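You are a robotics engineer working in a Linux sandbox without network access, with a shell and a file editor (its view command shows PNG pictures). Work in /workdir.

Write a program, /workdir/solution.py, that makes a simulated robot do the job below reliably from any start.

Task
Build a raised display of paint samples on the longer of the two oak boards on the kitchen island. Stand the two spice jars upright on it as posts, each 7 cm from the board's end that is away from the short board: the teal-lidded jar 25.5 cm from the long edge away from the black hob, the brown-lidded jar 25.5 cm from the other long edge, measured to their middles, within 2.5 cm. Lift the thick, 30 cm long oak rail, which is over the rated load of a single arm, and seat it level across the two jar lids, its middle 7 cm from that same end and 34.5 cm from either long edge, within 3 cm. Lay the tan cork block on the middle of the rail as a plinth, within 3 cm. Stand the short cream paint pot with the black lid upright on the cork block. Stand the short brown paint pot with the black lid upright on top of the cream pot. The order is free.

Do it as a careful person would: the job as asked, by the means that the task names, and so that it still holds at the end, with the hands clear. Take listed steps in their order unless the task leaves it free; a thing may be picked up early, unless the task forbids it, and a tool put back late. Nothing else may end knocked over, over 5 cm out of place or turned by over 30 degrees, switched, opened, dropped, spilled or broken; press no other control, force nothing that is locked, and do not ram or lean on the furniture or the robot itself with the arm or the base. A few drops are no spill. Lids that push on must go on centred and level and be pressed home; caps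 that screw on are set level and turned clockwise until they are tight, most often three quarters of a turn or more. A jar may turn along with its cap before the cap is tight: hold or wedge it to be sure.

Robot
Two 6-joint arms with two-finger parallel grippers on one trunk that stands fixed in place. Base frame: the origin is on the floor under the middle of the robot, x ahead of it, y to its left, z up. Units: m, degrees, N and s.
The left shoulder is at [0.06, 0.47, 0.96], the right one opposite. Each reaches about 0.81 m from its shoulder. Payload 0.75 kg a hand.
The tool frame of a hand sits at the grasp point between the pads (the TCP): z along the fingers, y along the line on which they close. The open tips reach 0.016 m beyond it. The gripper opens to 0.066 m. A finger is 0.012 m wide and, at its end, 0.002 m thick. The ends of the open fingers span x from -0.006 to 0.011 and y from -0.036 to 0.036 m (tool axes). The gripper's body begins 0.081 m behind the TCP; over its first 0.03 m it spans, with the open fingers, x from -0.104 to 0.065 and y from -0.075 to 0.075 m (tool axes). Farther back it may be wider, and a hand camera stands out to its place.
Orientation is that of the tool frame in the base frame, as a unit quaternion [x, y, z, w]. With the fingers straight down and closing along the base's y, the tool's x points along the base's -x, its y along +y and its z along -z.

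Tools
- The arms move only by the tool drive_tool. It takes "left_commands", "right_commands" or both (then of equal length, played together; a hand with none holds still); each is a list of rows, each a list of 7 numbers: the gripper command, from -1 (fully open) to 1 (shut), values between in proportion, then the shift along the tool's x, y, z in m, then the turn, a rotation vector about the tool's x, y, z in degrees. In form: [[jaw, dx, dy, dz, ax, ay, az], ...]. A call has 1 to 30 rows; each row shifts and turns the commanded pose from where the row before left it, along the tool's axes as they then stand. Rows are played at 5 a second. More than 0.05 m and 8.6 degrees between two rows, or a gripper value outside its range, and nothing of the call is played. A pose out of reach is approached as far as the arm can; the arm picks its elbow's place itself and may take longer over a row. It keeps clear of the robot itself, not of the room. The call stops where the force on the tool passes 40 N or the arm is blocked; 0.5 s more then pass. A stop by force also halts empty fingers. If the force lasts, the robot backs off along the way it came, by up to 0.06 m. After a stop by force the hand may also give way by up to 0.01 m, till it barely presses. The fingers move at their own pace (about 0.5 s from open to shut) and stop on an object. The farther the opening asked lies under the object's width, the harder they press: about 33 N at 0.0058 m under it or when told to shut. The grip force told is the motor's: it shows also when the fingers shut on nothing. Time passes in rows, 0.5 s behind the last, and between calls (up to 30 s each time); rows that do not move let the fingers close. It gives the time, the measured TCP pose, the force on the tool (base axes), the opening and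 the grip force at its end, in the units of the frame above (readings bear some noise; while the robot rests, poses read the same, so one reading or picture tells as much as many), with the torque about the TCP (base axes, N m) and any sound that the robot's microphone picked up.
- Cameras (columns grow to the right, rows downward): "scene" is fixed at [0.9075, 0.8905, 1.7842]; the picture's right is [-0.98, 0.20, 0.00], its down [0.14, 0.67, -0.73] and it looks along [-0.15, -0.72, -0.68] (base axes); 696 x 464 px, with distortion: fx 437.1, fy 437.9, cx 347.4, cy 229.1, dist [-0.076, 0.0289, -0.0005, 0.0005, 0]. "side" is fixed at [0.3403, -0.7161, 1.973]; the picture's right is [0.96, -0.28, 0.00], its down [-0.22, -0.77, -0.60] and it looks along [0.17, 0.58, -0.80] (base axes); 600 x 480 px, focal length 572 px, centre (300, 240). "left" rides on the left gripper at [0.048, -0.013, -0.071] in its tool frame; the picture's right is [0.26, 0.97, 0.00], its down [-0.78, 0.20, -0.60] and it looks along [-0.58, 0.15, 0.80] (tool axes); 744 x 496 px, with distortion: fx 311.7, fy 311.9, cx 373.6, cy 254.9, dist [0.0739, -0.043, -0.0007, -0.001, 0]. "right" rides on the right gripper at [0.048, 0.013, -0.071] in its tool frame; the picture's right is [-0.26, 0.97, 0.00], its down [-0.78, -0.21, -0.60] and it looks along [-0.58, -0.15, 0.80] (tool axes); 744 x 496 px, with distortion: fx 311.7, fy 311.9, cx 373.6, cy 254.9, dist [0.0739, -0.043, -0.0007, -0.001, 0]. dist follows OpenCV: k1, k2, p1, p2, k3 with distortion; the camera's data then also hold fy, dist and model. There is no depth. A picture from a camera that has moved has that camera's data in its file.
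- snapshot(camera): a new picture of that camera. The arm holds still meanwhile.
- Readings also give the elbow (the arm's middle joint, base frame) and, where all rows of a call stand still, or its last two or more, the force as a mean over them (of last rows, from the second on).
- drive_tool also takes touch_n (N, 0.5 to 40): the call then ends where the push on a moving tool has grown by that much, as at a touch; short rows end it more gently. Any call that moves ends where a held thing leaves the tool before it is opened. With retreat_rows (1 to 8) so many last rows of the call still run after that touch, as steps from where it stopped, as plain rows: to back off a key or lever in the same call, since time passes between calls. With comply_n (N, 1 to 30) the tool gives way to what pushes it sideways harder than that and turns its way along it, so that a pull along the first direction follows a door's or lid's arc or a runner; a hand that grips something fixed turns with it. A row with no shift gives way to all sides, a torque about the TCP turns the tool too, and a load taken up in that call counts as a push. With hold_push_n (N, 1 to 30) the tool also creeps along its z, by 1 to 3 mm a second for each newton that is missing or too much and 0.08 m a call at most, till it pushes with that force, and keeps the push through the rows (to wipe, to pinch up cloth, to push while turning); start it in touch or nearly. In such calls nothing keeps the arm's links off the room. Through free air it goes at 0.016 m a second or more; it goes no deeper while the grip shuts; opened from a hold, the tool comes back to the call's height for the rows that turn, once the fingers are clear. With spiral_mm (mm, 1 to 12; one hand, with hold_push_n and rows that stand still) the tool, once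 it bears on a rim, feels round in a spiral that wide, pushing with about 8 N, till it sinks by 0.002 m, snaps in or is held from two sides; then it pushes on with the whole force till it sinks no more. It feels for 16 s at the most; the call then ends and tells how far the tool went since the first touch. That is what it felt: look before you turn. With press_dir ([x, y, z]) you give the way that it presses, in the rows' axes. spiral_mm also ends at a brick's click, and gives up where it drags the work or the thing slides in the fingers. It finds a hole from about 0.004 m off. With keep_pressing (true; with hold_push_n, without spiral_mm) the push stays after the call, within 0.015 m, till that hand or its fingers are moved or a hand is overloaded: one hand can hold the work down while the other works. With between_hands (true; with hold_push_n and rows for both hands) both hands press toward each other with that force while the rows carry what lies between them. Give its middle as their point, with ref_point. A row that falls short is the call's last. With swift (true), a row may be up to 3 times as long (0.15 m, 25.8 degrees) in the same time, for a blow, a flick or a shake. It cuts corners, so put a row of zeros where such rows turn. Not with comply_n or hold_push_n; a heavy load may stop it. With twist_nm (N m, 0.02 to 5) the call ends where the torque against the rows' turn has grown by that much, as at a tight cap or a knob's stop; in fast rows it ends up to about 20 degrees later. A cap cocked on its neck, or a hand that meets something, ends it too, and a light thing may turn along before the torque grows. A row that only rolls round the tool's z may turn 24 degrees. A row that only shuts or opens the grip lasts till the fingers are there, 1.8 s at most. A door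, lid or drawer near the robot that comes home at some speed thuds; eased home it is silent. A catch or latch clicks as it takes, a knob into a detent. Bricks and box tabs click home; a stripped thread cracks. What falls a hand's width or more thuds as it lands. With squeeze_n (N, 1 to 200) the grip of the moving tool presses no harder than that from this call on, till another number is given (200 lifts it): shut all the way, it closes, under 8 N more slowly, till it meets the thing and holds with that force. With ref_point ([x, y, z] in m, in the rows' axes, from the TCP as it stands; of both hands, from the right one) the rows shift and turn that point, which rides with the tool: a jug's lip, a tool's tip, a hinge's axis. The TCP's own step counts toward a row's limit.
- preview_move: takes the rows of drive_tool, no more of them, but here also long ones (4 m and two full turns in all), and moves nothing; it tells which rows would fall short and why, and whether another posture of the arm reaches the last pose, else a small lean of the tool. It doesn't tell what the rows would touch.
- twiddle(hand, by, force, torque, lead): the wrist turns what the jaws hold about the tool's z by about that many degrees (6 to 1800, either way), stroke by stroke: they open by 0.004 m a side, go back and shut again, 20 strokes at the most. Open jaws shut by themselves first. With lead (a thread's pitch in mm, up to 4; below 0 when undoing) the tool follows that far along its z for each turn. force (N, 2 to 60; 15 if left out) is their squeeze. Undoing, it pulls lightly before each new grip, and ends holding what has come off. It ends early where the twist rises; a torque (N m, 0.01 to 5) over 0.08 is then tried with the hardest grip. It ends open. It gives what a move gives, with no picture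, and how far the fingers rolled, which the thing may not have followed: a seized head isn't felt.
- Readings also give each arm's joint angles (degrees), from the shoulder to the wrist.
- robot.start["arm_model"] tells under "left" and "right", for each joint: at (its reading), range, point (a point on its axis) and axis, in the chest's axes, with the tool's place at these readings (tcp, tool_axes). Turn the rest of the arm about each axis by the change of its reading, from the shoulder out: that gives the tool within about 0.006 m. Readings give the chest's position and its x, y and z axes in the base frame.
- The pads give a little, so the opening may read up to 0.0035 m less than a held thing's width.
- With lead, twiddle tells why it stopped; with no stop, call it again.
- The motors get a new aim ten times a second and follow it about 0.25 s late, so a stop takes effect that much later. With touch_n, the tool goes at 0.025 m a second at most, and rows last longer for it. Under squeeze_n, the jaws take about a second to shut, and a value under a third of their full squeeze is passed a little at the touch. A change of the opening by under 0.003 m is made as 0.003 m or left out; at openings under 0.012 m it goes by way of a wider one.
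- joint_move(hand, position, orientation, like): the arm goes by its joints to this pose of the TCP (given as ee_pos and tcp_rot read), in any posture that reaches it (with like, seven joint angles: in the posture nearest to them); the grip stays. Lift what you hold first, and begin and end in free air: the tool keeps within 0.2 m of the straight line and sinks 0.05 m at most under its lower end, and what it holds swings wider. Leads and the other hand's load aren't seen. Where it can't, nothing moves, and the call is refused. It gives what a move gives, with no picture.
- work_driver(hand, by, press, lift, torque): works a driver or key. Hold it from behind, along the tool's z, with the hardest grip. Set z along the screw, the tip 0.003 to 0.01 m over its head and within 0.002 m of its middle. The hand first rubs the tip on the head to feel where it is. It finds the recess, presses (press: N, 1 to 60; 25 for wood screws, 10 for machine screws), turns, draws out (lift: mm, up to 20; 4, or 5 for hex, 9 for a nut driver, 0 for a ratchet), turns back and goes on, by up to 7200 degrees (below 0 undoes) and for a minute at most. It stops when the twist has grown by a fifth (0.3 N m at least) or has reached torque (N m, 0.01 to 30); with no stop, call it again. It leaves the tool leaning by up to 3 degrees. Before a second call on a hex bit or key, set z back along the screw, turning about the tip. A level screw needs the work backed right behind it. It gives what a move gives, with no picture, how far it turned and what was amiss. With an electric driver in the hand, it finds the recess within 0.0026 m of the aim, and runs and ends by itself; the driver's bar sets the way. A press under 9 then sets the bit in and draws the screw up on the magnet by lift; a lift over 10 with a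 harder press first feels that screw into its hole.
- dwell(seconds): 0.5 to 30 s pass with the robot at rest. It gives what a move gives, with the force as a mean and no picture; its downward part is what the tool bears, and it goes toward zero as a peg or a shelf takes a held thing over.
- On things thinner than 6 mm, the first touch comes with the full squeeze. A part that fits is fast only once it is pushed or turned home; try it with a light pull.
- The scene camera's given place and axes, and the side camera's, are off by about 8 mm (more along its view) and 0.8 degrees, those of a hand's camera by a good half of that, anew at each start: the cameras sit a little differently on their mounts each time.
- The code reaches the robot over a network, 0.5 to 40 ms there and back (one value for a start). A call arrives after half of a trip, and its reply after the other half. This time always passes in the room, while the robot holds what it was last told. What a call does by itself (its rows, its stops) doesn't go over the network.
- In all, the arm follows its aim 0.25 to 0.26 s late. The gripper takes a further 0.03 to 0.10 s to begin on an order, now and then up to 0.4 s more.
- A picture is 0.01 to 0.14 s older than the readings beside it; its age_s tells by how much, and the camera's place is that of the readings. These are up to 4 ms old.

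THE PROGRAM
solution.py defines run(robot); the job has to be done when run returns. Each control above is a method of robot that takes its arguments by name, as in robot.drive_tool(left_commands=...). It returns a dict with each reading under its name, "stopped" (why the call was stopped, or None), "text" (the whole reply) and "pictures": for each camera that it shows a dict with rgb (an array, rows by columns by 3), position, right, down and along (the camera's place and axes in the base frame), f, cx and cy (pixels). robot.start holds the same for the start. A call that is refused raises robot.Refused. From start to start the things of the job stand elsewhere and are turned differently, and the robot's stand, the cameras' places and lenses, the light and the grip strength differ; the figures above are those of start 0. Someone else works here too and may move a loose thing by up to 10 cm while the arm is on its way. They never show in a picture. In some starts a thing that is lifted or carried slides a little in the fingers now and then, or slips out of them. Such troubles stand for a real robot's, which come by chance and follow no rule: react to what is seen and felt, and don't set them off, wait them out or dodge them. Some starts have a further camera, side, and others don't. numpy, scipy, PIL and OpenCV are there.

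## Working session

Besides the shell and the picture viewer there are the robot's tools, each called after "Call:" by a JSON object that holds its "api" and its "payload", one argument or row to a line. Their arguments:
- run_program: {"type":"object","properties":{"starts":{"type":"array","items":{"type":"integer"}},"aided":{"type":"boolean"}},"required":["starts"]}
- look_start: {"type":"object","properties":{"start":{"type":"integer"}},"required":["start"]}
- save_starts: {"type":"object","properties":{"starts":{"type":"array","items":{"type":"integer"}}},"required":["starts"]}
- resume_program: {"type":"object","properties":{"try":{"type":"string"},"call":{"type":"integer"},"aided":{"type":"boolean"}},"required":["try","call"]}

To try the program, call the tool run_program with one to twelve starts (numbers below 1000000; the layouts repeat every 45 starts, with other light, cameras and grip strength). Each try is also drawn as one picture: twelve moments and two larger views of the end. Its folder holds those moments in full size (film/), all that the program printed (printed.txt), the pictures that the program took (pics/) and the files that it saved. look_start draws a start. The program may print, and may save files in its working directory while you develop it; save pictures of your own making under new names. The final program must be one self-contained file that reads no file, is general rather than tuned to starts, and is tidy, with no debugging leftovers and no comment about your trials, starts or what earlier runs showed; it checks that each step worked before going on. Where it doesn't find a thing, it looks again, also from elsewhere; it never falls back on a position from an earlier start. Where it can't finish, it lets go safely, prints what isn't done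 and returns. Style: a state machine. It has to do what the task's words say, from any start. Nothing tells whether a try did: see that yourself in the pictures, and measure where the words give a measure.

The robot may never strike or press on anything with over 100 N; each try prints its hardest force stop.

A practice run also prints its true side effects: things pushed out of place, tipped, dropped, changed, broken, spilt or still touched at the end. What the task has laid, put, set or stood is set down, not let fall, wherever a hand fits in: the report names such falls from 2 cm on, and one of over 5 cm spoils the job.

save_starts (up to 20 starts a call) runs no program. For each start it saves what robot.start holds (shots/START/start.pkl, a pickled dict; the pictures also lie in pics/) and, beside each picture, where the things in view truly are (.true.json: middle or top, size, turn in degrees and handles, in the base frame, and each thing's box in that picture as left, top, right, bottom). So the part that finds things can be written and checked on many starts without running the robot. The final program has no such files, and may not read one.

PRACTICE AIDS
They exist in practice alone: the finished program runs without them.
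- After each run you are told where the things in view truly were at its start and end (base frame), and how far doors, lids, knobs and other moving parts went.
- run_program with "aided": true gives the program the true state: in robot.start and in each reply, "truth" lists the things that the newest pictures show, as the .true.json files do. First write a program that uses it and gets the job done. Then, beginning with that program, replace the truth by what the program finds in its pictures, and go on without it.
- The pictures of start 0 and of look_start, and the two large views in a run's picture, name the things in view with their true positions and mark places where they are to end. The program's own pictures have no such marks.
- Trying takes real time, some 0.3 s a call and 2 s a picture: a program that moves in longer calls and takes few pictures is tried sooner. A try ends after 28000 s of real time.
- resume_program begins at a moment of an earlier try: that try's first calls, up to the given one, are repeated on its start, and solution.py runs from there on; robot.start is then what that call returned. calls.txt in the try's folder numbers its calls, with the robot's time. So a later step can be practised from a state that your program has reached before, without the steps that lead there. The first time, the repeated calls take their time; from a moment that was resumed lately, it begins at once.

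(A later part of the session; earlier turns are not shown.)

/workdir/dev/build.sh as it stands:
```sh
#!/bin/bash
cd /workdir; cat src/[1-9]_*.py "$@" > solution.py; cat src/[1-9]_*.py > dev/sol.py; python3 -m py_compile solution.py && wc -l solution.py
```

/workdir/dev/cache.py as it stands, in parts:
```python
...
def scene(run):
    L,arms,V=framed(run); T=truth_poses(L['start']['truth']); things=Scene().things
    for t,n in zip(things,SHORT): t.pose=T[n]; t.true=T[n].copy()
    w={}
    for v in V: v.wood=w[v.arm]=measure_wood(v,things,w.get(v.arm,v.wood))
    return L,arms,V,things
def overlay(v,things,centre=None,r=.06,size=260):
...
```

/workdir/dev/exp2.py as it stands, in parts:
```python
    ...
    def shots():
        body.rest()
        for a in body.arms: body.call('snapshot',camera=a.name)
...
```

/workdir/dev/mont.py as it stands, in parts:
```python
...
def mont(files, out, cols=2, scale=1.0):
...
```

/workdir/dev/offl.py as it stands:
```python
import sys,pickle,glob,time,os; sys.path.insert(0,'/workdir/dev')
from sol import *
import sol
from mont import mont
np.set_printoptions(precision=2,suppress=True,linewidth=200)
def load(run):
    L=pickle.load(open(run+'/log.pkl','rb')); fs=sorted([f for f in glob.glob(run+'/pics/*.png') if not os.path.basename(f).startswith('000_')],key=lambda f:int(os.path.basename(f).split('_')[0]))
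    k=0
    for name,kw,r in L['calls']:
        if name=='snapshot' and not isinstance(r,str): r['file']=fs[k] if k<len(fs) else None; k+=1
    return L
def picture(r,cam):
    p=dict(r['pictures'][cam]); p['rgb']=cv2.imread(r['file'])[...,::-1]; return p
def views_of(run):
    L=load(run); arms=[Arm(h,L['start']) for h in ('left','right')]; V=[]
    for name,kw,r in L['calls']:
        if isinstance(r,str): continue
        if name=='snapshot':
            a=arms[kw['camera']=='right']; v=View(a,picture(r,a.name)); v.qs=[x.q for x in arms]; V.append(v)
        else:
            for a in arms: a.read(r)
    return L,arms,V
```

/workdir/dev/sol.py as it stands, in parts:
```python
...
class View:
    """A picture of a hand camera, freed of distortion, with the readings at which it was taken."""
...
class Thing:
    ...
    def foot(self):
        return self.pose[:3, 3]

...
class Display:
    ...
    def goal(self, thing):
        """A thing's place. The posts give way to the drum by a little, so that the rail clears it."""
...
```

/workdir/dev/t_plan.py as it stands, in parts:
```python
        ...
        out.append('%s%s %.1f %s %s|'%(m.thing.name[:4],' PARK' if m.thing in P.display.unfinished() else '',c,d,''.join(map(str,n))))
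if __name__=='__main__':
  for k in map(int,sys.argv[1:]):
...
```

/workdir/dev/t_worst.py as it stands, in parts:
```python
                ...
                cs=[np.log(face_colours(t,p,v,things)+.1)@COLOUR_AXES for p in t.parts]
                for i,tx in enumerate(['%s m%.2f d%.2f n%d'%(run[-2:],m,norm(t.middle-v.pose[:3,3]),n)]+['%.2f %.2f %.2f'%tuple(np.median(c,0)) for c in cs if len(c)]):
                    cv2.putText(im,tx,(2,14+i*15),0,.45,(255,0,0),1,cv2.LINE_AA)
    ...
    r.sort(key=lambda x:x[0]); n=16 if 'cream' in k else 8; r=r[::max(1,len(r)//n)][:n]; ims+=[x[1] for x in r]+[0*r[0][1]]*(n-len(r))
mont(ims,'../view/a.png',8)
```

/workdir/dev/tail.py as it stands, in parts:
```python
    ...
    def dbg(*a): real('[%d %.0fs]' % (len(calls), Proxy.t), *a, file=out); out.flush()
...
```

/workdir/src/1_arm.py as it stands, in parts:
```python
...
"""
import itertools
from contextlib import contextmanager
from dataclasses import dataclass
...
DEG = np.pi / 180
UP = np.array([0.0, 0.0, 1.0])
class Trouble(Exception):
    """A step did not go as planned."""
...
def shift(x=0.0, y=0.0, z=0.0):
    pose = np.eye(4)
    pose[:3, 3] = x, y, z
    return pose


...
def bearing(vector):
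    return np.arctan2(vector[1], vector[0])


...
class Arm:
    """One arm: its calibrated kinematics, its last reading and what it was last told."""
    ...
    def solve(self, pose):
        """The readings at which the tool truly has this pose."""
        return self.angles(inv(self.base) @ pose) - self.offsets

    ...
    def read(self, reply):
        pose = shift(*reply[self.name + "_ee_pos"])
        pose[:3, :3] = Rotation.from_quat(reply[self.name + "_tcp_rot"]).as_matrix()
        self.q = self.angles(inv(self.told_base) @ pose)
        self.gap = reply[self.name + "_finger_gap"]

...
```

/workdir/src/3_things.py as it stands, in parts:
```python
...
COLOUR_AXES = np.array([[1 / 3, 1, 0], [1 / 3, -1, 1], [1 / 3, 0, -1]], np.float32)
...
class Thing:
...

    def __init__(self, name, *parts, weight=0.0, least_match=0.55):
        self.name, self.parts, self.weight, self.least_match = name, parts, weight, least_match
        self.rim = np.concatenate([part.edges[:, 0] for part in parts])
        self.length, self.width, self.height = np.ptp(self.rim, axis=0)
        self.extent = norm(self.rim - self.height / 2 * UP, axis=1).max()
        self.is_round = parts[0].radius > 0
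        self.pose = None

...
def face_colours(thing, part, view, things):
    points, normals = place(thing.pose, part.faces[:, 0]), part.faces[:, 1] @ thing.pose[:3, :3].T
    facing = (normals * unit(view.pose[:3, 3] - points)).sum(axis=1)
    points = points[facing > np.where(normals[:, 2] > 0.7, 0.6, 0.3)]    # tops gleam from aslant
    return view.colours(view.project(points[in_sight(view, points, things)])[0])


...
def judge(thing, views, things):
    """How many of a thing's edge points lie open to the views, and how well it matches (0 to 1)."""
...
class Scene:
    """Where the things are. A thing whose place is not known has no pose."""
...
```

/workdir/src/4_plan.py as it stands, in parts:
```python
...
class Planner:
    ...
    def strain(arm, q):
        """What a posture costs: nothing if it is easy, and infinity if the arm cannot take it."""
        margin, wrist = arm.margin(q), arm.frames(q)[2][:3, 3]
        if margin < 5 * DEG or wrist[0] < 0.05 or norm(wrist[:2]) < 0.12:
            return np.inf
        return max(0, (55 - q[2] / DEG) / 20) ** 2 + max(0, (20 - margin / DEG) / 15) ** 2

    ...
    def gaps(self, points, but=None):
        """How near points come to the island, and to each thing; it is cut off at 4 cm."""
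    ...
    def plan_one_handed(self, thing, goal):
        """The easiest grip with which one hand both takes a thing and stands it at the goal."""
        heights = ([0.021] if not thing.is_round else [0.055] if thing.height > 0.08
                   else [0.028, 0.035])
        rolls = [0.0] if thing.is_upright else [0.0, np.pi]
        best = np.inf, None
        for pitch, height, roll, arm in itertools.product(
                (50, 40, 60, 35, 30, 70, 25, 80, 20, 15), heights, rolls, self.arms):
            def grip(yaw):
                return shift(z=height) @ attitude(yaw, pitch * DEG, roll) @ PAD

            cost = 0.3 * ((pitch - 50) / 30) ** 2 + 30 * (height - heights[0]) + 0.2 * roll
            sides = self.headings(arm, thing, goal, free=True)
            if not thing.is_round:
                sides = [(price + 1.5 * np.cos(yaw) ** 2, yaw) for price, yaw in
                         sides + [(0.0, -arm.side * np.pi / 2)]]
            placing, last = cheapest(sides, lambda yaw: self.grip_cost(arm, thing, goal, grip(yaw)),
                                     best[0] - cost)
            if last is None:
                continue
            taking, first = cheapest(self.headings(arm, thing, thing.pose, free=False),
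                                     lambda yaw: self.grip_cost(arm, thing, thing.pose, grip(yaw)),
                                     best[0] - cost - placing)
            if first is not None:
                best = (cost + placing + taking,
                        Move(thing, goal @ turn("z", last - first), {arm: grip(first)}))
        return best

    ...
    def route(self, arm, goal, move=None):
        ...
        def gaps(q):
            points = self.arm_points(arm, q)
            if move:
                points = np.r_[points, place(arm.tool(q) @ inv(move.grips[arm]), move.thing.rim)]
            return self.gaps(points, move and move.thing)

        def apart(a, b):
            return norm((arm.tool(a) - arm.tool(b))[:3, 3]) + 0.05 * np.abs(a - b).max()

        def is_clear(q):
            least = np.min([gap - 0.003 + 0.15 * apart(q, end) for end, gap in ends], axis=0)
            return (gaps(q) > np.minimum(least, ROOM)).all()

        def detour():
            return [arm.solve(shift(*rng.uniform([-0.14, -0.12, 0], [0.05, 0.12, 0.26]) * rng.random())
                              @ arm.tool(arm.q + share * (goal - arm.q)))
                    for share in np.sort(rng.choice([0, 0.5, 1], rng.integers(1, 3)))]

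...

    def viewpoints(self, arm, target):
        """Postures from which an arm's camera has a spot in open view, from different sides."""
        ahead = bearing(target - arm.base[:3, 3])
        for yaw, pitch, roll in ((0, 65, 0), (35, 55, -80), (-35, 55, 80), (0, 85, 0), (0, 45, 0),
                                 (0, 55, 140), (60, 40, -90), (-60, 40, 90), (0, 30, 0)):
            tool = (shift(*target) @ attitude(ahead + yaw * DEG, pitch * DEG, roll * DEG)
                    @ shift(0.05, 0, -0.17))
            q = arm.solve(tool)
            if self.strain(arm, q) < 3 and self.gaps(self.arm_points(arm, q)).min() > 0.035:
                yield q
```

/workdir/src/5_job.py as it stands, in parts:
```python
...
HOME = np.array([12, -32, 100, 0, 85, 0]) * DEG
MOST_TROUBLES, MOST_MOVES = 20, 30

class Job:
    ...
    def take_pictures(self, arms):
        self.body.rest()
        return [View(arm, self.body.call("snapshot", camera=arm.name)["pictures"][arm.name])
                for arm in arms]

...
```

```bash
cd /workdir; python3 - <<'E'
s=open('src/4_plan.py').read()
a=s.index('        def detour():'); b=s.index('    def viewpoints(')
s=s[:a]+'''        def leg_is_clear(a, b):
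            return all(map(is_clear, rng.permutation(np.linspace(a, b, int(apart(a, b) / 0.015) + 2))))

        def waypoint():
            tool = arm.tool(arm.q + rng.choice([0, 0.5, 1]) * (goal - arm.q))
            aside = rng.uniform([-0.08, -0.08, -0.05], [0.05, 0.08, 0.28]) - 0.1 * tool[:3, 2] * [1, 1, 0]
            return arm.solve(shift(*aside * rng.uniform(0.2, 1)) @ tool)

        rng = np.random.default_rng(2)
        ends = [(q, gaps(q)) for q in (arm.q, goal)]
        if leg_is_clear(arm.q, goal):
            return [goal]
        stops = [arm.q, goal] + [q for q in (waypoint() for _ in range(200))
                                 if self.strain(arm, q) < 3 and is_clear(q)]
        queue, reached = [(0.0, 0.0, [0, 0])], set()
        while queue:
            _, length, chain = heapq.heappop(queue)
            if chain[-1] in reached or not leg_is_clear(stops[chain[-2]], stops[chain[-1]]):
                continue
            if chain[-1] == 1:
                return [stops[k] for k in chain[2:]]
            reached.add(chain[-1])
            for k in set(range(len(stops))) - reached:
                longer = length + apart(stops[chain[-1]], stops[k]) + 0.04
                heapq.heappush(queue, (longer + 1.5 * apart(stops[k], goal), longer, chain + [k]))
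        raise Trouble(f"the {arm.name} arm finds no clear path")

'''+s[b:]
s=s.replace("cost = 0.3 * ((pitch - 50) / 30) ** 2 + 30 * (height - heights[0]) + 0.2 * roll","""cost = (0.3 * ((pitch - 50) / 30) ** 2 + 30 * (height - heights[0]) + 0.2 * roll
                    + 2 * max(0, -arm.side * thing.foot[1]))""")
open('src/4_plan.py','w').write(s)
s=open('src/1_arm.py').read().replace("import itertools\n","import heapq\nimport itertools\n"); open('src/1_arm.py','w').write(s)
E
bash dev/build.sh; cd dev; export OMP_NUM_THREADS=1; (python3 t_plan.py $(seq 0 2 44) > /tmp/p0.txt &  python3 t_plan.py $(seq 1 2 44) > /tmp/p1.txt; wait); cat /tmp/p?.txt | sort -n | sed -E 's/teal [^|]*\| brow[^|]*\|//; s/rail ([0-9.]+)[^|]*\|/R\1/' | cut -c1-190
```

```text
1479 solution.py
0 [0.34 0.04] [0.11 0.16] 9s  R2.4 cork 0.8 l p35 h23 y0>-90 33| crea 0.7 l p35 h30 y-95>-51 25| brow 0.2 r p35 h30 y61>55 13|
1 [0.34 0.04] [0.2 0.3] 6s  R2.7 cork 0.8 l p35 h23 y-0>-90 33| crea 0.1 l p50 h30 y-0>-51 22| brow 0.2 r p35 h30 y1>55 13|
2 [0.4  0.04] [0.13 0.19] 8s  R2.6 cork 0.9 l p35 h23 y0>-90 33| crea 0.2 l p35 h30 y-57>-47 23| brow 0.2 r p25 h31 y43>52 13|
3 [0.4  0.09] [0.18 0.14] 10s  R2.7 cork 1.4 l p35 h23 y0>-90 23| crea 1.0 l p35 h30 y-100>-44 23| brow 0.9 r p20 h38 y48>54 13|
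4 [0.34 0.04] [0.23 0.28] 6s  R2.8 cork 0.8 l p35 h23 y-0>-90 33| crea 0.1 l p50 h30 y-32>-51 22| brow 0.2 r p35 h30 y1>55 13|
5 [ 0.34 -0.01] [0.22 0.25] 6s  R3.0 cork 0.9 l p35 h23 y-0>-90 33| crea 0.2 l p40 h30 y-55>-54 22| brow 0.1 r p40 h30 y-5>53 13|
6 [ 0.34 -0.01] [0.2  0.28] 6s  R2.8 cork 0.9 l p35 h23 y-0>-90 23| crea 0.2 l p40 h30 y-53>-54 22| brow 0.1 r p40 h30 y-5>53 13|
7 [0.34 0.09] [0.28 0.24] 6s  R2.6 cork 1.1 l p35 h23 y-0>-90 33| crea 0.1 l p50 h30 y-14>-47 22| brow 0.3 r p25 h31 y22>58 12|
8 [0.34 0.04] [0.1  0.14] 9s  R2.4 cork 0.8 l p35 h23 y-0>-90 33| TROUBLE the left arm finds no clear path
9 [ 0.34 -0.01] [0.19 0.27] 6s  R2.9 cork 0.9 l p35 h23 y0>-90 23| crea 0.2 l p40 h30 y-54>-54 22| brow 0.1 r p40 h30 y-5>53 13|
10 [0.34 0.04] [0.15 0.15] 9s  R2.4 cork 0.8 l p35 h23 y-0>-90 33| crea 0.8 l p35 h30 y-108>-51 24| brow 0.2 r p35 h30 y1>55 13|
11 [0.34 0.04] [0.16 0.3 ] 6s  R2.5 cork 0.8 l p35 h23 y-0>-90 34| crea 0.2 l p40 h30 y-47>-51 23| brow 0.2 r p35 h30 y1>55 13|
12 [0.34 0.04] [0.23 0.2 ] 6s  R3.0 cork 0.8 l p35 h23 y-0>-90 33| crea 0.1 l p50 h30 y-39>-51 33| brow 0.2 r p35 h30 y1>55 13|
13 [0.34 0.09] [0.12 0.17] 9s  R2.4 cork 1.1 l p35 h23 y0>-90 33| crea 0.5 l p35 h30 y-88>-47 25| brow 0.3 r p25 h31 y22>58 12|
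14 [0.34 0.04] [0.22 0.28] 6s  R2.8 cork 0.8 l p35 h23 y-0>-90 33| crea 0.1 l p50 h30 y-2>-51 22| brow 0.2 r p35 h30 y1>55 13|
15 [0.34 0.04] [0.2  0.29] 6s  R2.7 cork 0.8 l p35 h23 y-0>-90 33| crea 0.1 l p50 h30 y-31>-51 22| brow 0.2 r p35 h30 y1>55 13|
16 [0.34 0.04] [0.29 0.29] 5s  R2.4 cork 0.8 l p35 h23 y0>-90 33| crea 0.1 l p50 h30 y-14>-51 22| brow 0.2 r p35 h30 y61>55 13|
17 [0.34 0.09] [0.19 0.19] 8s  R2.5 cork 1.1 l p35 h23 y-0>-90 33| crea 0.2 l p35 h30 y-52>-47 34| brow 0.3 r p25 h31 y22>58 12|
18 [ 0.34 -0.01] [0.14 0.18] 7s  R2.4 cork 0.9 l p35 h23 y0>-90 23| crea 0.3 l p35 h30 y-65>-54 24| brow 0.1 r p40 h30 y-5>53 13|
19 [0.34 0.04] [0.23 0.25] 6s  R3.0 cork 0.8 l p35 h23 y-0>-90 33| crea 0.1 l p50 h30 y-34>-51 23| brow 0.2 r p35 h30 y1>55 13|
20 [0.34 0.04] [0.19 0.2 ] 6s  R3.0 cork 0.8 l p35 h23 y-0>-90 33| crea 0.2 l p40 h30 y-56>-51 24| brow 0.2 r p35 h30 y1>55 13|
21 [0.4  0.04] [0.29 0.26] 6s  R2.6 cork 0.9 l p35 h23 y0>-90 33| crea 0.1 l p50 h30 y-16>-47 22| brow 0.2 r p25 h31 y43>52 13|
22 [0.34 0.04] [0.22 0.23] 5s  R3.0 cork 0.8 l p35 h23 y0>-90 33| crea 0.1 l p50 h30 y-37>-51 22| brow 0.2 r p35 h30 y61>55 13|
23 [0.34 0.04] [0.29 0.23] 5s  R2.6 cork 0.8 l p35 h23 y-0>-90 23| crea 0.1 l p50 h30 y-19>-51 22| brow 0.2 r p35 h30 y1>55 13|
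24 [0.4  0.04] [0.24 0.29] 7s  R3.0 cork 0.9 l p35 h23 y0>-90 33| crea 0.1 l p50 h30 y-14>-47 22| brow 0.2 r p25 h31 y43>52 13|
25 [0.34 0.04] [0.24 0.17] 6s  R2.4 cork 0.8 l p35 h23 y0>-90 33| crea 0.1 l p50 h30 y-42>-51 33| brow 0.2 r p35 h30 y61>55 13|
26 [0.4  0.09] [0.11 0.21] 9s  R3.1 cork 1.4 l p35 h23 y0>-90 33| crea 0.2 l p40 h30 y-51>-44 24| brow 0.9 r p20 h38 y48>54 13|
27 [0.34 0.04] [0.16 0.19] 7s  R2.5 cork 0.8 l p35 h23 y-0>-90 33| crea 0.2 l p35 h30 y-58>-51 23| brow 0.2 r p35 h30 y1>55 13|
28 [0.34 0.04] [0.24 0.21] 5s  R3.0 cork 0.8 l p35 h23 y-0>-90 33| crea 0.1 l p50 h30 y-22>-51 23| brow 0.2 r p35 h30 y1>55 13|
29 [0.34 0.04] [0.24 0.24] 6s  R3.0 cork 0.8 l p35 h23 y0>-90 33| crea 0.1 l p50 h30 y-35>-51 22| brow 0.2 r p35 h30 y61>55 13|
30 [0.4  0.04] [0.16 0.22] 8s  R3.2 cork 0.9 l p35 h23 y0>-90 33| crea 0.2 l p40 h30 y-53>-47 23| brow 0.2 r p25 h31 y43>52 13|
31 [0.4  0.09] [0.14 0.13] 11s  R2.7 cork 1.4 l p35 h23 y0>-90 23| crea 2.4 l p30 h31 y-102>-59 34| brow 0.9 r p20 h38 y48>54 13|
32 [ 0.4  -0.01] [0.14 0.22] 7s  R2.7 cork 0.9 l p35 h23 y-0>-90 23| crea 0.2 l p40 h30 y-59>-50 24| brow 0.2 r p35 h30 y52>49 13|
33 [0.34 0.09] [0.15 0.17] 8s  R2.4 cork 1.1 l p35 h23 y-0>-90 33| crea 0.5 l p40 h30 y-85>-47 24| brow 0.3 r p25 h31 y22>58 12|
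34 [0.34 0.04] [0.13 0.14] 9s  R2.4 cork 0.8 l p35 h23 y-0>-90 33| crea 1.5 l p30 h31 y-125>-66 34| brow 0.2 r p35 h30 y1>55 13|
35 [0.34 0.04] [0.23 0.21] 6s  R3.0 cork 0.8 l p35 h23 y-0>-90 33| crea 0.1 l p50 h30 y-38>-51 33| brow 0.2 r p35 h30 y1>55 13|
36 [0.34 0.04] [0.19 0.26] 6s  R2.9 cork 0.8 l p35 h23 y0>-90 33| crea 0.1 l p50 h30 y-5>-51 24| brow 0.2 r p35 h30 y61>55 13|
37 [0.34 0.09] [0.23 0.25] 6s  R2.9 cork 1.1 l p35 h23 y-0>-90 33| crea 0.1 l p50 h30 y-29>-47 22| brow 0.3 r p25 h31 y22>58 12|
38 [0.4  0.09] [0.21 0.26] 7s  R3.2 cork 1.4 l p35 h23 y-0>-90 23| crea 0.1 l p50 h30 y-27>-44 22| brow 0.9 r p20 h38 y18>54 12|
39 [0.34 0.04] [0.17 0.23] 5s  R3.0 cork 0.8 l p35 h23 y0>-90 33| crea 0.1 l p50 h30 y-39>-51 23| brow 0.2 r p35 h30 y61>55 13|
40 [0.34 0.14] [0.16 0.15] 10s  R2.6 cork 1.4 l p60 h23 y-0>-90 22| crea 1.0 l p40 h30 y-113>-43 24| brow 1.6 l p25 h38 y-31>-58 33|
41 [0.34 0.04] [0.23 0.23] 5s  R3.0 cork 0.8 l p35 h23 y0>-90 33| crea 0.1 l p50 h30 y-36>-51 23| brow 0.2 r p35 h30 y61>55 13|
42 [ 0.34 -0.01] [0.22 0.18] 6s  R2.4 cork 0.9 l p35 h23 y0>-90 23| crea 0.2 l p40 h30 y-61>-54 24| brow 0.1 r p40 h30 y-5>53 13|
43 [0.34 0.04] [0.25 0.3 ] 6s  R2.6 cork 0.8 l p35 h23 y0>-90 23| crea 0.1 l p50 h30 y1>-51 22| brow 0.2 r p35 h30 y61>55 13|
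44 [ 0.34 -0.01] [0.17 0.16] 7s  R2.4 cork 0.9 l p35 h23 y-0>-90 23| crea 0.5 l p35 h30 y-96>-54 24| brow 0.1 r p40 h30 y-5>53 13|
```

```bash
cd /workdir; cat > dev/hook.py <<'E'


def install_debug():
    import functools
    G = globals()
    def mm(v): return (np.asarray(v) * 1000).round(1)
    def tilt(p): return round(np.arccos(np.clip(p[2, 2], -1, 1)) / DEG, 1)
    def truth_of(thing):
        tr = PROXY.truth; s = PROXY.start.get('truth')
        if not tr or not s or thing.pose is None: return ''
        b = np.array([t for t in s if t['name'] == 'long oak board'][0]['top']) - [.5353, .0124, 0]
        key = {'tea': 'spice', 'rai': 'oak pl', 'cor': 'cork', 'cre': 'cream', 'cab': 'white'}.get(thing.name[:3]) or ('spice' if 'jar' in thing.name else 'brown')
        c = [(norm(t['centre'] - b - thing.middle), t) for t in tr if t['name'].startswith(key)]
        if not c: return 'not in truth'
        t = min(c, key=lambda x: x[0])[1]
        return 'err %s truetilt %s' % (mm(thing.middle - (t['centre'] - b)), t.get('tilt'))
    def show(thing): return '%s lost' % thing.name if thing.pose is None else '%s %s yaw %.0f tilt %s %s' % (thing.name, mm(thing.foot), bearing(thing.pose[:, 0]) / DEG, tilt(thing.pose), truth_of(thing))
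    def wrap(cls, name, before=None, after=None):
        f = getattr(cls, name)
        @functools.wraps(f)
        def g(self, *a, **k):
            if before: before(self, *a, **k)
            r = f(self, *a, **k)
            if after: after(self, r, *a, **k)
            return r
        setattr(cls, name, g)
    last = {}
    j0 = G['judge']
    def judge_(thing, views, things):
        r = j0(thing, views, things); last[thing] = (r[0], round(float(r[1]), 2))
        if 'ON_JUDGE' in G: ON_JUDGE(thing, views, things, r)
        return r
    G['judge'] = judge_
    for n in 'calibrate choose find approach grasp lift carry set_down withdraw inspect recover give_up'.split():
        wrap(Job, n, before=lambda self, n=n: dbg('STATE', n))
    wrap(Scene, 'search', after=lambda self, r, t, *a, **k: dbg('  search', k, show(t), last.get(t)))
    wrap(Scene, 'confirm', after=lambda self, r, t, *a, **k: dbg('  confirm', r, show(t), last.get(t)))
    wrap(Scene, 'lose', before=lambda self, t: t.pose is not None and dbg('  LOSE', show(t), last.get(t)))
    wrap(Job, 'check_hold', before=lambda self: setattr(self, '_g', dict(self.move.grips)), after=lambda self, r: dbg('  hold', show(self.move.thing), last.get(self.move.thing), 'gap', [a.gap for a in self.move.grips], 'dgrip', *[mm((g - self._g[a])[:3, 3]) for a, g in self.move.grips.items()]))
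    wrap(Body, 'glide', after=lambda self, r, t, *a, **k: dbg('    glide', *[mm((x.tool() - p)[:3, 3]) for x, p in t.items()]))
    wrap(Body, 'settle', after=lambda self, r, t, tol=0, n=8: n and dbg('    settle', *[mm((x.tool() - p)[:3, 3]) for x, p in t.items()]))
    wrap(Body, 'grip', after=lambda self, r, arms, *a, **k: dbg('    grip', [x.gap for x in arms]))
    def desc(self, m, *a):
        dbg('  MOVE', m.thing.name, mm(m.goal[:3, 3]), *['%s p%.0f y%.0f>%.0f' % (x.name, np.arcsin(-(m.goal @ g)[2, 2]) / DEG, bearing((m.thing.pose @ g)[:, 2]) / DEG, bearing((m.goal @ g)[:, 2]) / DEG) for x, g in m.grips.items()])
    wrap(Planner, 'next_move', after=desc)
E
bash dev/build.sh dev/hook.py dev/tail.py
```

```text
1554 solution.py
```

Call:
{"api": "run_program", "payload": {
  "starts": [12],
  "aided": true
}}

```text
start 12: the program ran to its end; ended at 1326 s after 742 calls; force stops 0; side effects: none; picture: runs/009_start12/film.png
truly, at the start (base frame, m): spice jar middle [0.39, 0.25, 0.954], turned 180.0 degrees; long oak board top [0.884, 0.05, 0.904], turned 180.0 degrees; spice jar middle [0.39, -0.17, 0.954], turned 180.0 degrees; oak plinth rail middle [0.57, 0.04, 1.034], turned -90.0 degrees; cork sanding block middle [0.4, 0.34, 0.918], turned 180.0 degrees; cream touch-up paint pot middle [0.581, 0.241, 0.928], turned -153.0 degrees; brown touch-up paint pot middle [0.41, -0.26, 0.928], turned 180.0 degrees; lid middle [0.39, 0.25, 0.998], turned 180.0 degrees; lid middle [0.39, -0.17, 0.998], turned 180.0 degrees; white cable drum middle [0.57, 0.04, 0.959], turned -180.0 degrees
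truly, at the end (base frame, m): spice jar middle [0.413, 0.126, 0.954], turned 169.0 degrees; long oak board top [0.884, 0.05, 0.904], turned -180.0 degrees; spice jar middle [0.39, -0.17, 0.954], turned -180.0 degrees; oak plinth rail middle [0.57, 0.04, 1.034], turned -90.0 degrees; cork sanding block middle [0.4, 0.34, 0.918], turned -180.0 degrees; cream touch-up paint pot middle [0.581, 0.241, 0.928], turned -153.0 degrees; brown touch-up paint pot middle [0.41, -0.26, 0.928], turned -180.0 degrees; lid middle [0.39, -0.17, 0.998], turned -180.0 degrees; lid middle [0.413, 0.126, 0.998], turned 169.0 degrees
Not done: brown-lidded jar, rail, cork block, cream pot, brown pot
```

```bash
cd /workdir; head -90 runs/009_start12/log.txt | cut -c1-190
```

```text
[0 0s] STATE calibrate
[58 62s]   search {} cable drum [221.8   2.    0. ] yaw 0 tilt 0.0 err [ 0.5 -0.4  0. ] truetilt 0 (2055, 0.11)
[58 62s]   search {} rail [221.8   2.  110. ] yaw 90 tilt 0.0 err [ 0.5 -0.4  0. ] truetilt 0 (1860, 0.93)
[58 62s]   search {} teal-lidded jar [ 41.2 212.8   0. ] yaw 0 tilt 0.0 err [-0.1  0.4  1.5] truetilt 0 (1016, 0.92)
[58 62s]   search {} brown-lidded jar [  40.8 -208.1    0. ] yaw 0 tilt 0.0 err [-0.5 -0.5  1.5] truetilt 0 (1054, 0.9)
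[58 62s]   search {} cork block [ 50.5 303.3   0. ] yaw 0 tilt 0.0 err [-0.8  0.9 -0.3] truetilt 0 (687, 0.93)
[58 62s]   search {} cream pot [233.1 203.1   0. ] yaw 0 tilt 0.0 err [ 0.8 -0.3 -0. ] truetilt 0 (766, 0.8)
[58 62s]   search {} brown pot [  60.8 -298.6    0. ] yaw 0 tilt 0.0 err [-0.5 -1.  -0. ] truetilt 0 (796, 0.82)
[59 87s] STATE choose
[59 87s]   MOVE teal-lidded jar [62.8 90.   0. ] left p60 y-33>-43
[59 87s] STATE approach
[62 91s]   confirm True teal-lidded jar [ 42.5 212.4   0. ] yaw 0 tilt 0.0 err [ 1.2 -0.   1.5] truetilt 0 (125, 0.86)
[62 91s] STATE grasp
[63 94s]     glide [-0.2 -0.2 -0.1]
[63 94s]     settle [-0.2 -0.2 -0.1]
[65 95s]   confirm True teal-lidded jar [ 44.3 210.1   0. ] yaw 0 tilt 0.0 err [ 3.  -2.3  1.5] truetilt 0 (125, 0.83)
[66 98s]     glide [-0.   0.1 -0.2]
[66 98s]     settle [-0.   0.1 -0.2]
[68 99s]   confirm True teal-lidded jar [ 46.4 207.9   0. ] yaw 0 tilt 0.0 err [ 5.1 -4.5  1.5] truetilt 0 (115, 0.75)
[69 100s]     settle [-0.1  0.8 -0.4]
[70 102s]     grip [0.0403]
[70 102s] STATE lift
[71 103s]     glide [ 0.6 -0.7 -1.7]
[72 105s]     glide [ 0.9 -0.8 -0. ]
[72 105s]     settle [ 0.9 -0.8 -0. ]
[74 106s]   hold teal-lidded jar [ 43.9 210.   31.9] yaw 0 tilt 0.6 err [ 1.3 -1.   2.4] truetilt 0 (65, 0.7) gap [0.0403] dgrip [ 3.8 -3.4 -1.5]
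[74 106s] STATE carry
[77 110s]   hold teal-lidded jar [62.5 89.6 30.6] yaw -11 tilt 1.2 err [ 0.9 -1.5  2.1] truetilt 0 (69, 0.66) gap [0.0403] dgrip [-0.4  0.2  1. ]
[77 110s] STATE set_down
[78 112s]     glide [ 0.2 -0.5 -0. ]
[78 112s]     settle [ 0.2 -0.5 -0. ]
[80 113s]   hold teal-lidded jar [62.  90.5 15.4] yaw -11 tilt 3.3 err [-1.6  2.   5.9] truetilt 1 (56, 0.71) gap [0.0403] dgrip [ 3.6 -2.2 -4.5]
[81 116s]     glide [ 0.5 -0.1  4.6]
[82 118s]     glide [ 1.2 -0.3  7.8]
[82 118s] STATE withdraw
[83 120s]     grip [0.066]
[84 124s]     glide [ 0.2  0.7 -2.2]
[86 125s]   confirm True teal-lidded jar [65.2 89.1  0. ] yaw -11 tilt 0.0 err [0.9 0.7 1.5] truetilt 0 (123, 0.88)
[86 125s] STATE choose
[86 125s]   MOVE brown-lidded jar [ 62.8 -90.    0. ] right p60 y57>50
[86 125s] STATE approach
[91 136s]   confirm True brown-lidded jar [  40.5 -208.     0. ] yaw 0 tilt 0.0 err [-0.8 -0.4  1.5] truetilt 0 (118, 0.77)
[91 136s] STATE grasp
[92 138s]     glide [-0.1  0.4  1.6]
[92 138s]     settle [-0.1  0.4  1.6]
[94 139s]   LOSE brown-lidded jar [  40.5 -208.     0. ] yaw 0 tilt 0.0 err [-0.8 -0.4  1.5] truetilt 0 (120, 0.51)
[94 139s]   confirm False brown-lidded jar lost (120, 0.51)
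[94 139s] STATE withdraw
[95 141s]     grip [0.066]
[96 145s]     glide [ 0.   0.3 -1.4]
[98 146s] STATE choose
[98 146s] STATE find
[108 166s]   search {} brown-lidded jar [  40.9 -208.5    0. ] yaw 0 tilt 0.0 err [-0.4 -0.9  1.5] truetilt 0 (375, 0.89)
[108 166s] STATE choose
[108 166s]   MOVE brown-lidded jar [ 62.8 -90.    0. ] right p60 y57>50
[108 166s] STATE approach
[112 175s]   confirm True brown-lidded jar [  40.7 -208.     0. ] yaw 0 tilt 0.0 err [-0.6 -0.4  1.5] truetilt 0 (123, 0.75)
[112 175s] STATE grasp
[113 178s]     glide [ 0.2 -0.  -0.3]
[113 178s]     settle [ 0.2 -0.  -0.3]
[115 179s]   LOSE brown-lidded jar [  40.7 -208.     0. ] yaw 0 tilt 0.0 err [-0.6 -0.4  1.5] truetilt 0 (123, 0.5)
[115 179s]   confirm False brown-lidded jar lost (123, 0.5)
[115 179s] STATE withdraw
[116 181s]     grip [0.066]
[117 185s]     glide [-0.1 -0.6 -2. ]
[119 186s] STATE choose
[119 186s] STATE find
[129 206s]   search {} brown-lidded jar [  40.9 -208.5    0. ] yaw 0 tilt 0.0 err [-0.4 -0.9  1.5] truetilt 0 (375, 0.9)
[129 206s] STATE choose
[129 206s]   MOVE brown-lidded jar [ 62.8 -90.    0. ] right p60 y57>50
[129 206s] STATE approach
[133 215s]   confirm True brown-lidded jar [  40.5 -207.4    0. ] yaw 0 tilt 0.0 err [-0.8  0.2  1.5] truetilt 0 (120, 0.74)
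[133 215s] STATE grasp
[134 218s]     glide [0.9 0.1 1.2]
[134 218s]     settle [0.9 0.1 1.2]
[136 219s]   LOSE brown-lidded jar [  40.5 -207.4    0. ] yaw 0 tilt 0.0 err [-0.8  0.2  1.5] truetilt 0 (118, 0.5)
[136 219s]   confirm False brown-lidded jar lost (118, 0.5)
[136 219s] STATE withdraw
[137 220s]     grip [0.066]
[138 225s]     glide [ 0.5 -0.8 -1.4]
[140 226s] STATE choose
[140 226s] STATE find
[150 246s]   search {} brown-lidded jar [  41.1 -208.1    0. ] yaw 0 tilt 0.0 err [-0.2 -0.5  1.5] truetilt 0 (375, 0.89)
[150 246s] STATE choose
[150 246s]   MOVE brown-lidded jar [ 62.8 -90.    0. ] right p60 y57>50
[150 246s] STATE approach
[154 255s]   confirm True brown-lidded jar [  41.  -207.6    0. ] yaw 0 tilt 0.0 err [-0.3  0.   1.5] truetilt 0 (122, 0.73)
[154 255s] STATE grasp
[155 258s]     glide [0.7 0.4 1.9]
[155 258s]     settle [0.7 0.4 1.9]
```

```bash
cd /workdir/dev; cat >> hook.py <<'E'
    import pickle
    snaps = open('snaps.pkl', 'wb')
    def snap(kind, thing, views, things, before):
        pickle.dump(dict(kind=kind, thing=thing.name, before=before, poses=[t.pose for t in things], truth=PROXY.truth, start_truth=PROXY.start.get('truth'),
                         views=[dict(n=v.n, arm=v.arm.name, gap=v.gap, wood=v.wood, cal=(v.arm.base, v.arm.offsets, v.arm.mount)) for v in views]), snaps); snaps.flush()
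    count = itertools.count(); was = {}
    wrap(View, '__init__', before=lambda self, *a: setattr(self, 'n', next(count)))
    wrap(Scene, 'confirm', before=lambda self, t, *a, **k: was.update(p=t.pose), after=lambda self, r, t, views, *a, **k: snap('confirm', t, views, self.things, was['p']))
    wrap(Scene, 'search', after=lambda self, r, t, views, *a, **k: snap('search', t, views, self.things, None))
    wrap(Job, 'look', after=lambda self, r, *a, **k: was.update(v=r, h=self.move and self.move.thing.pose))
    wrap(Job, 'check_hold', after=lambda self, r: snap('hold', self.move.thing, was['v'], self.scene.things, was['h']))
E
cat > snaps.py <<'E'
from cache import *
KEY={'tea':'spice','rai':'oak pl','cor':'cork','cre':'cream','cab':'white'}
def snaps(run,kinds=('confirm','hold'),name=''):
    """yields (record, scene, thing, views, true middle)"""
    L=load(run); shots=[(kw['camera'],r) for n,kw,r in L['calls'] if n=='snapshot']; f=open(run+'/snaps.pkl','rb'); arms={h:Arm(h,L['start']) for h in ('left','right')}
    while True:
        try: s=pickle.load(f)
        except EOFError: return
        if s['kind'] not in kinds or name not in s['thing']: continue
        S=Scene(); V=[]
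        for t,p in zip(S.things,s['poses']): t.pose=p
        for d in s['views']:
            a=arms[d['arm']]; a.base,a.offsets,a.mount=d['cal']; a.gap=d['gap']; v=View(a,picture(shots[d['n']][1],a.name)); v.wood=d['wood']; v.file=shots[d['n']][1]['file']; V.append(v)
        t=[t for t in S.things if t.name==s['thing']][0]; s['after']=t.pose; mid=None
        if t.pose is None: t.pose=s['before']
        if s['truth'] and t.pose is not None:
            b=np.array([x for x in s['start_truth'] if x['name']=='long oak board'][0]['top'])-[.5353,.0124,0]; key=KEY.get(t.name[:3]) or ('spice' if 'jar' in t.name else 'brown')
            c=[np.array(x['centre'])-b for x in s['truth'] if x['name'].startswith(key)]
            if c: mid=min(c,key=lambda p:norm(p-t.middle))+(.0015*UP if 'jar' in t.name else 0)
        yield s,S,t,V,mid
def label(im,*lines):
    for i,tx in enumerate(lines): cv2.putText(im,tx,(4,im.shape[0]-8-i*20),0,.6,(0,255,0),1,cv2.LINE_AA)
    return im
if __name__=='__main__':
    ims=[]
    for s,S,t,V,mid in snaps(sys.argv[1],name=sys.argv[2] if len(sys.argv)>2 else ''):
        for v in V[:2]:
            cs=[np.log(face_colours(t,p,v,S.things)+.1)@COLOUR_AXES for p in t.parts]
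            ims.append(label(overlay(v,S.things)[:380,110:640].copy(),'%s %s %d %.2f'%(os.path.basename(v.file)[:-4],s['kind'],*judge(t,[v],S.things)),'wood %s'%v.wood.round(),*['%.2f %.2f %.2f'%tuple(np.median(c,0)) for c in cs if len(c)]))
    k=int(sys.argv[3]) if len(sys.argv)>3 else 0
    print(len(ims)); mont(ims[k:k+int(sys.argv[4]) if len(sys.argv)>4 else k+12],'../view/a.png',4,.75)
E
cd ..; sed -i 's/weight=0.0, least_match=0.55/weight=0.0, least_match=0.4/; ' src/3_things.py; sed -i 's/MOST_TROUBLES, MOST_MOVES = 20, 30/MOST_TROUBLES, MOST_MOVES = 8, 10/' src/5_job.py; bash dev/build.sh dev/hook.py dev/tail.py
```

```text
1565 solution.py
```

Call:
{"api": "run_program", "payload": {
  "starts": [12],
  "aided": true
}}

```text
start 12: the program ran to its end; ended at 210 s after 133 calls; force stops 0; side effects: spice jar tipped; picture: runs/010_start12/film.png
truly, at the start (base frame, m): spice jar middle [0.39, 0.25, 0.954], turned 180.0 degrees; long oak board top [0.884, 0.05, 0.904], turned 180.0 degrees; spice jar middle [0.39, -0.17, 0.954], turned 180.0 degrees; oak plinth rail middle [0.57, 0.04, 1.034], turned -90.0 degrees; cork sanding block middle [0.4, 0.34, 0.918], turned 180.0 degrees; cream touch-up paint pot middle [0.581, 0.241, 0.928], turned -153.0 degrees; brown touch-up paint pot middle [0.41, -0.26, 0.928], turned 180.0 degrees; lid middle [0.39, 0.25, 0.998], turned 180.0 degrees; lid middle [0.39, -0.17, 0.998], turned 180.0 degrees; white cable drum middle [0.57, 0.04, 0.959], turned -180.0 degrees
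truly, at the end (base frame, m): spice jar middle [0.392, 0.146, 0.926], turned -134.0 degrees; long oak board top [0.884, 0.05, 0.904], turned 180.0 degrees; spice jar middle [0.39, -0.17, 0.954], turned 180.0 degrees; oak plinth rail middle [0.57, 0.04, 1.034], turned -90.0 degrees; cork sanding block middle [0.4, 0.34, 0.918], turned 180.0 degrees; cream touch-up paint pot middle [0.581, 0.241, 0.928], turned -153.0 degrees; brown touch-up paint pot middle [0.41, -0.26, 0.928], turned 180.0 degrees; lid middle [0.39, -0.17, 0.998], turned 180.0 degrees; lid middle [0.424, 0.115, 0.926], turned -134.0 degrees
Trouble in set_down: something is in the hand's way
Trouble in set_down: something is in the hand's way
Trouble in set_down: something is in the hand's way
Trouble in set_down: something is in the hand's way
Trouble in set_down: something is in the hand's way
Trouble in set_down: something is in the hand's way
Trouble in choose: no way was found to move the teal-lidded jar
Trouble in choose: no way was found to move the teal-lidded jar
Not done: teal-lidded jar, brown-lidded jar, rail, cork block, cream pot, brown pot
```

```bash
cd /workdir; sed -n 12,52p runs/010_start12/log.txt | grep -v settle | cut -c1-170; cd dev; python3 snaps.py ../runs/010_start12 teal
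```

```text
[62 92s]   confirm True teal-lidded jar [ 42.4 213.1   0. ] yaw 0 tilt 0.0 err [1.1 0.7 1.5] truetilt 0 (125, 0.86)
[62 92s] STATE grasp
[63 95s]     glide [ 0.9 -1.6  0.7]
[66 96s]   confirm True teal-lidded jar [ 43.2 213.2   0. ] yaw 0 tilt 0.0 err [1.9 0.8 1.5] truetilt 0 (124, 0.83)
[67 99s]     glide [ 1.4 -0.2  0.5]
[69 100s]   confirm True teal-lidded jar [ 43.1 210.9   0. ] yaw 0 tilt 0.0 err [ 1.8 -1.5  1.5] truetilt 0 (115, 0.81)
[71 103s]     grip [0.042]
[71 103s] STATE lift
[72 104s]     glide [ 0.9 -1.9  0.6]
[73 106s]     glide [ 0.3 -1.9 -0.2]
[75 107s]   hold teal-lidded jar [ 44.1 208.9  31.9] yaw -0 tilt 1.5 err [ 1.7 -0.7  2.4] truetilt 0 (75, 0.63) gap [0.0418] dgrip [ 0.6 -0.9 -1.7]
[75 107s] STATE carry
[78 112s]   hold teal-lidded jar [66.7 88.7 37.3] yaw -10 tilt 0.8 err [  7.8 -10.3  37.8] truetilt 4 (84, 0.15) gap [0.0338] dgrip [0. 0. 0.]
[78 112s] STATE set_down
[79 114s]     glide [ 6.3 -5.1 25.6]
[79 114s] PRINT Trouble in set_down: something is in the hand's way
[79 114s] STATE recover
[80 115s] STATE carry
[83 118s]   hold teal-lidded jar [65.  85.6 37.3] yaw -11 tilt 1.2 err [  9.  -11.1  37.8] truetilt 6 (61, 0.2) gap [0.0338] dgrip [0. 0. 0.]
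[83 118s] STATE set_down
[84 120s]     glide [ 4.7 -7.  25.8]
[84 120s] PRINT Trouble in set_down: something is in the hand's way
[84 120s] STATE recover
[85 121s] STATE carry
[88 124s]   hold teal-lidded jar [65.7 86.7 37. ] yaw -10 tilt 1.0 err [ 11.9 -12.9  36.5] truetilt 10 (80, 0.07) gap [0.0338] dgrip [0. 0. 0.]
[88 124s] STATE set_down
[89 126s]     glide [ 6.8 -6.1 25.1]
[89 126s] PRINT Trouble in set_down: something is in the hand's way
[89 126s] STATE recover
[90 127s] STATE carry
[93 130s]   hold teal-lidded jar [66.5 87.6 36.2] yaw -11 tilt 1.0 err [ 13.5 -15.3  35.7] truetilt 15 (79, 0.07) gap [0.0336] dgrip [0. 0. 0.]
[93 130s] STATE set_down
[94 132s]     glide [ 7.1 -5.5 24.1]
[94 132s] PRINT Trouble in set_down: something is in the hand's way
[94 132s] STATE recover
[95 133s] STATE carry
[98 135s]   hold teal-lidded jar [64.3 86.7 34.5] yaw -11 tilt 0.5 err [ 15.8 -17.2  34. ] truetilt 21 (75, 0.08) gap [0.0336] dgrip [0. 0. 0.]
13
```

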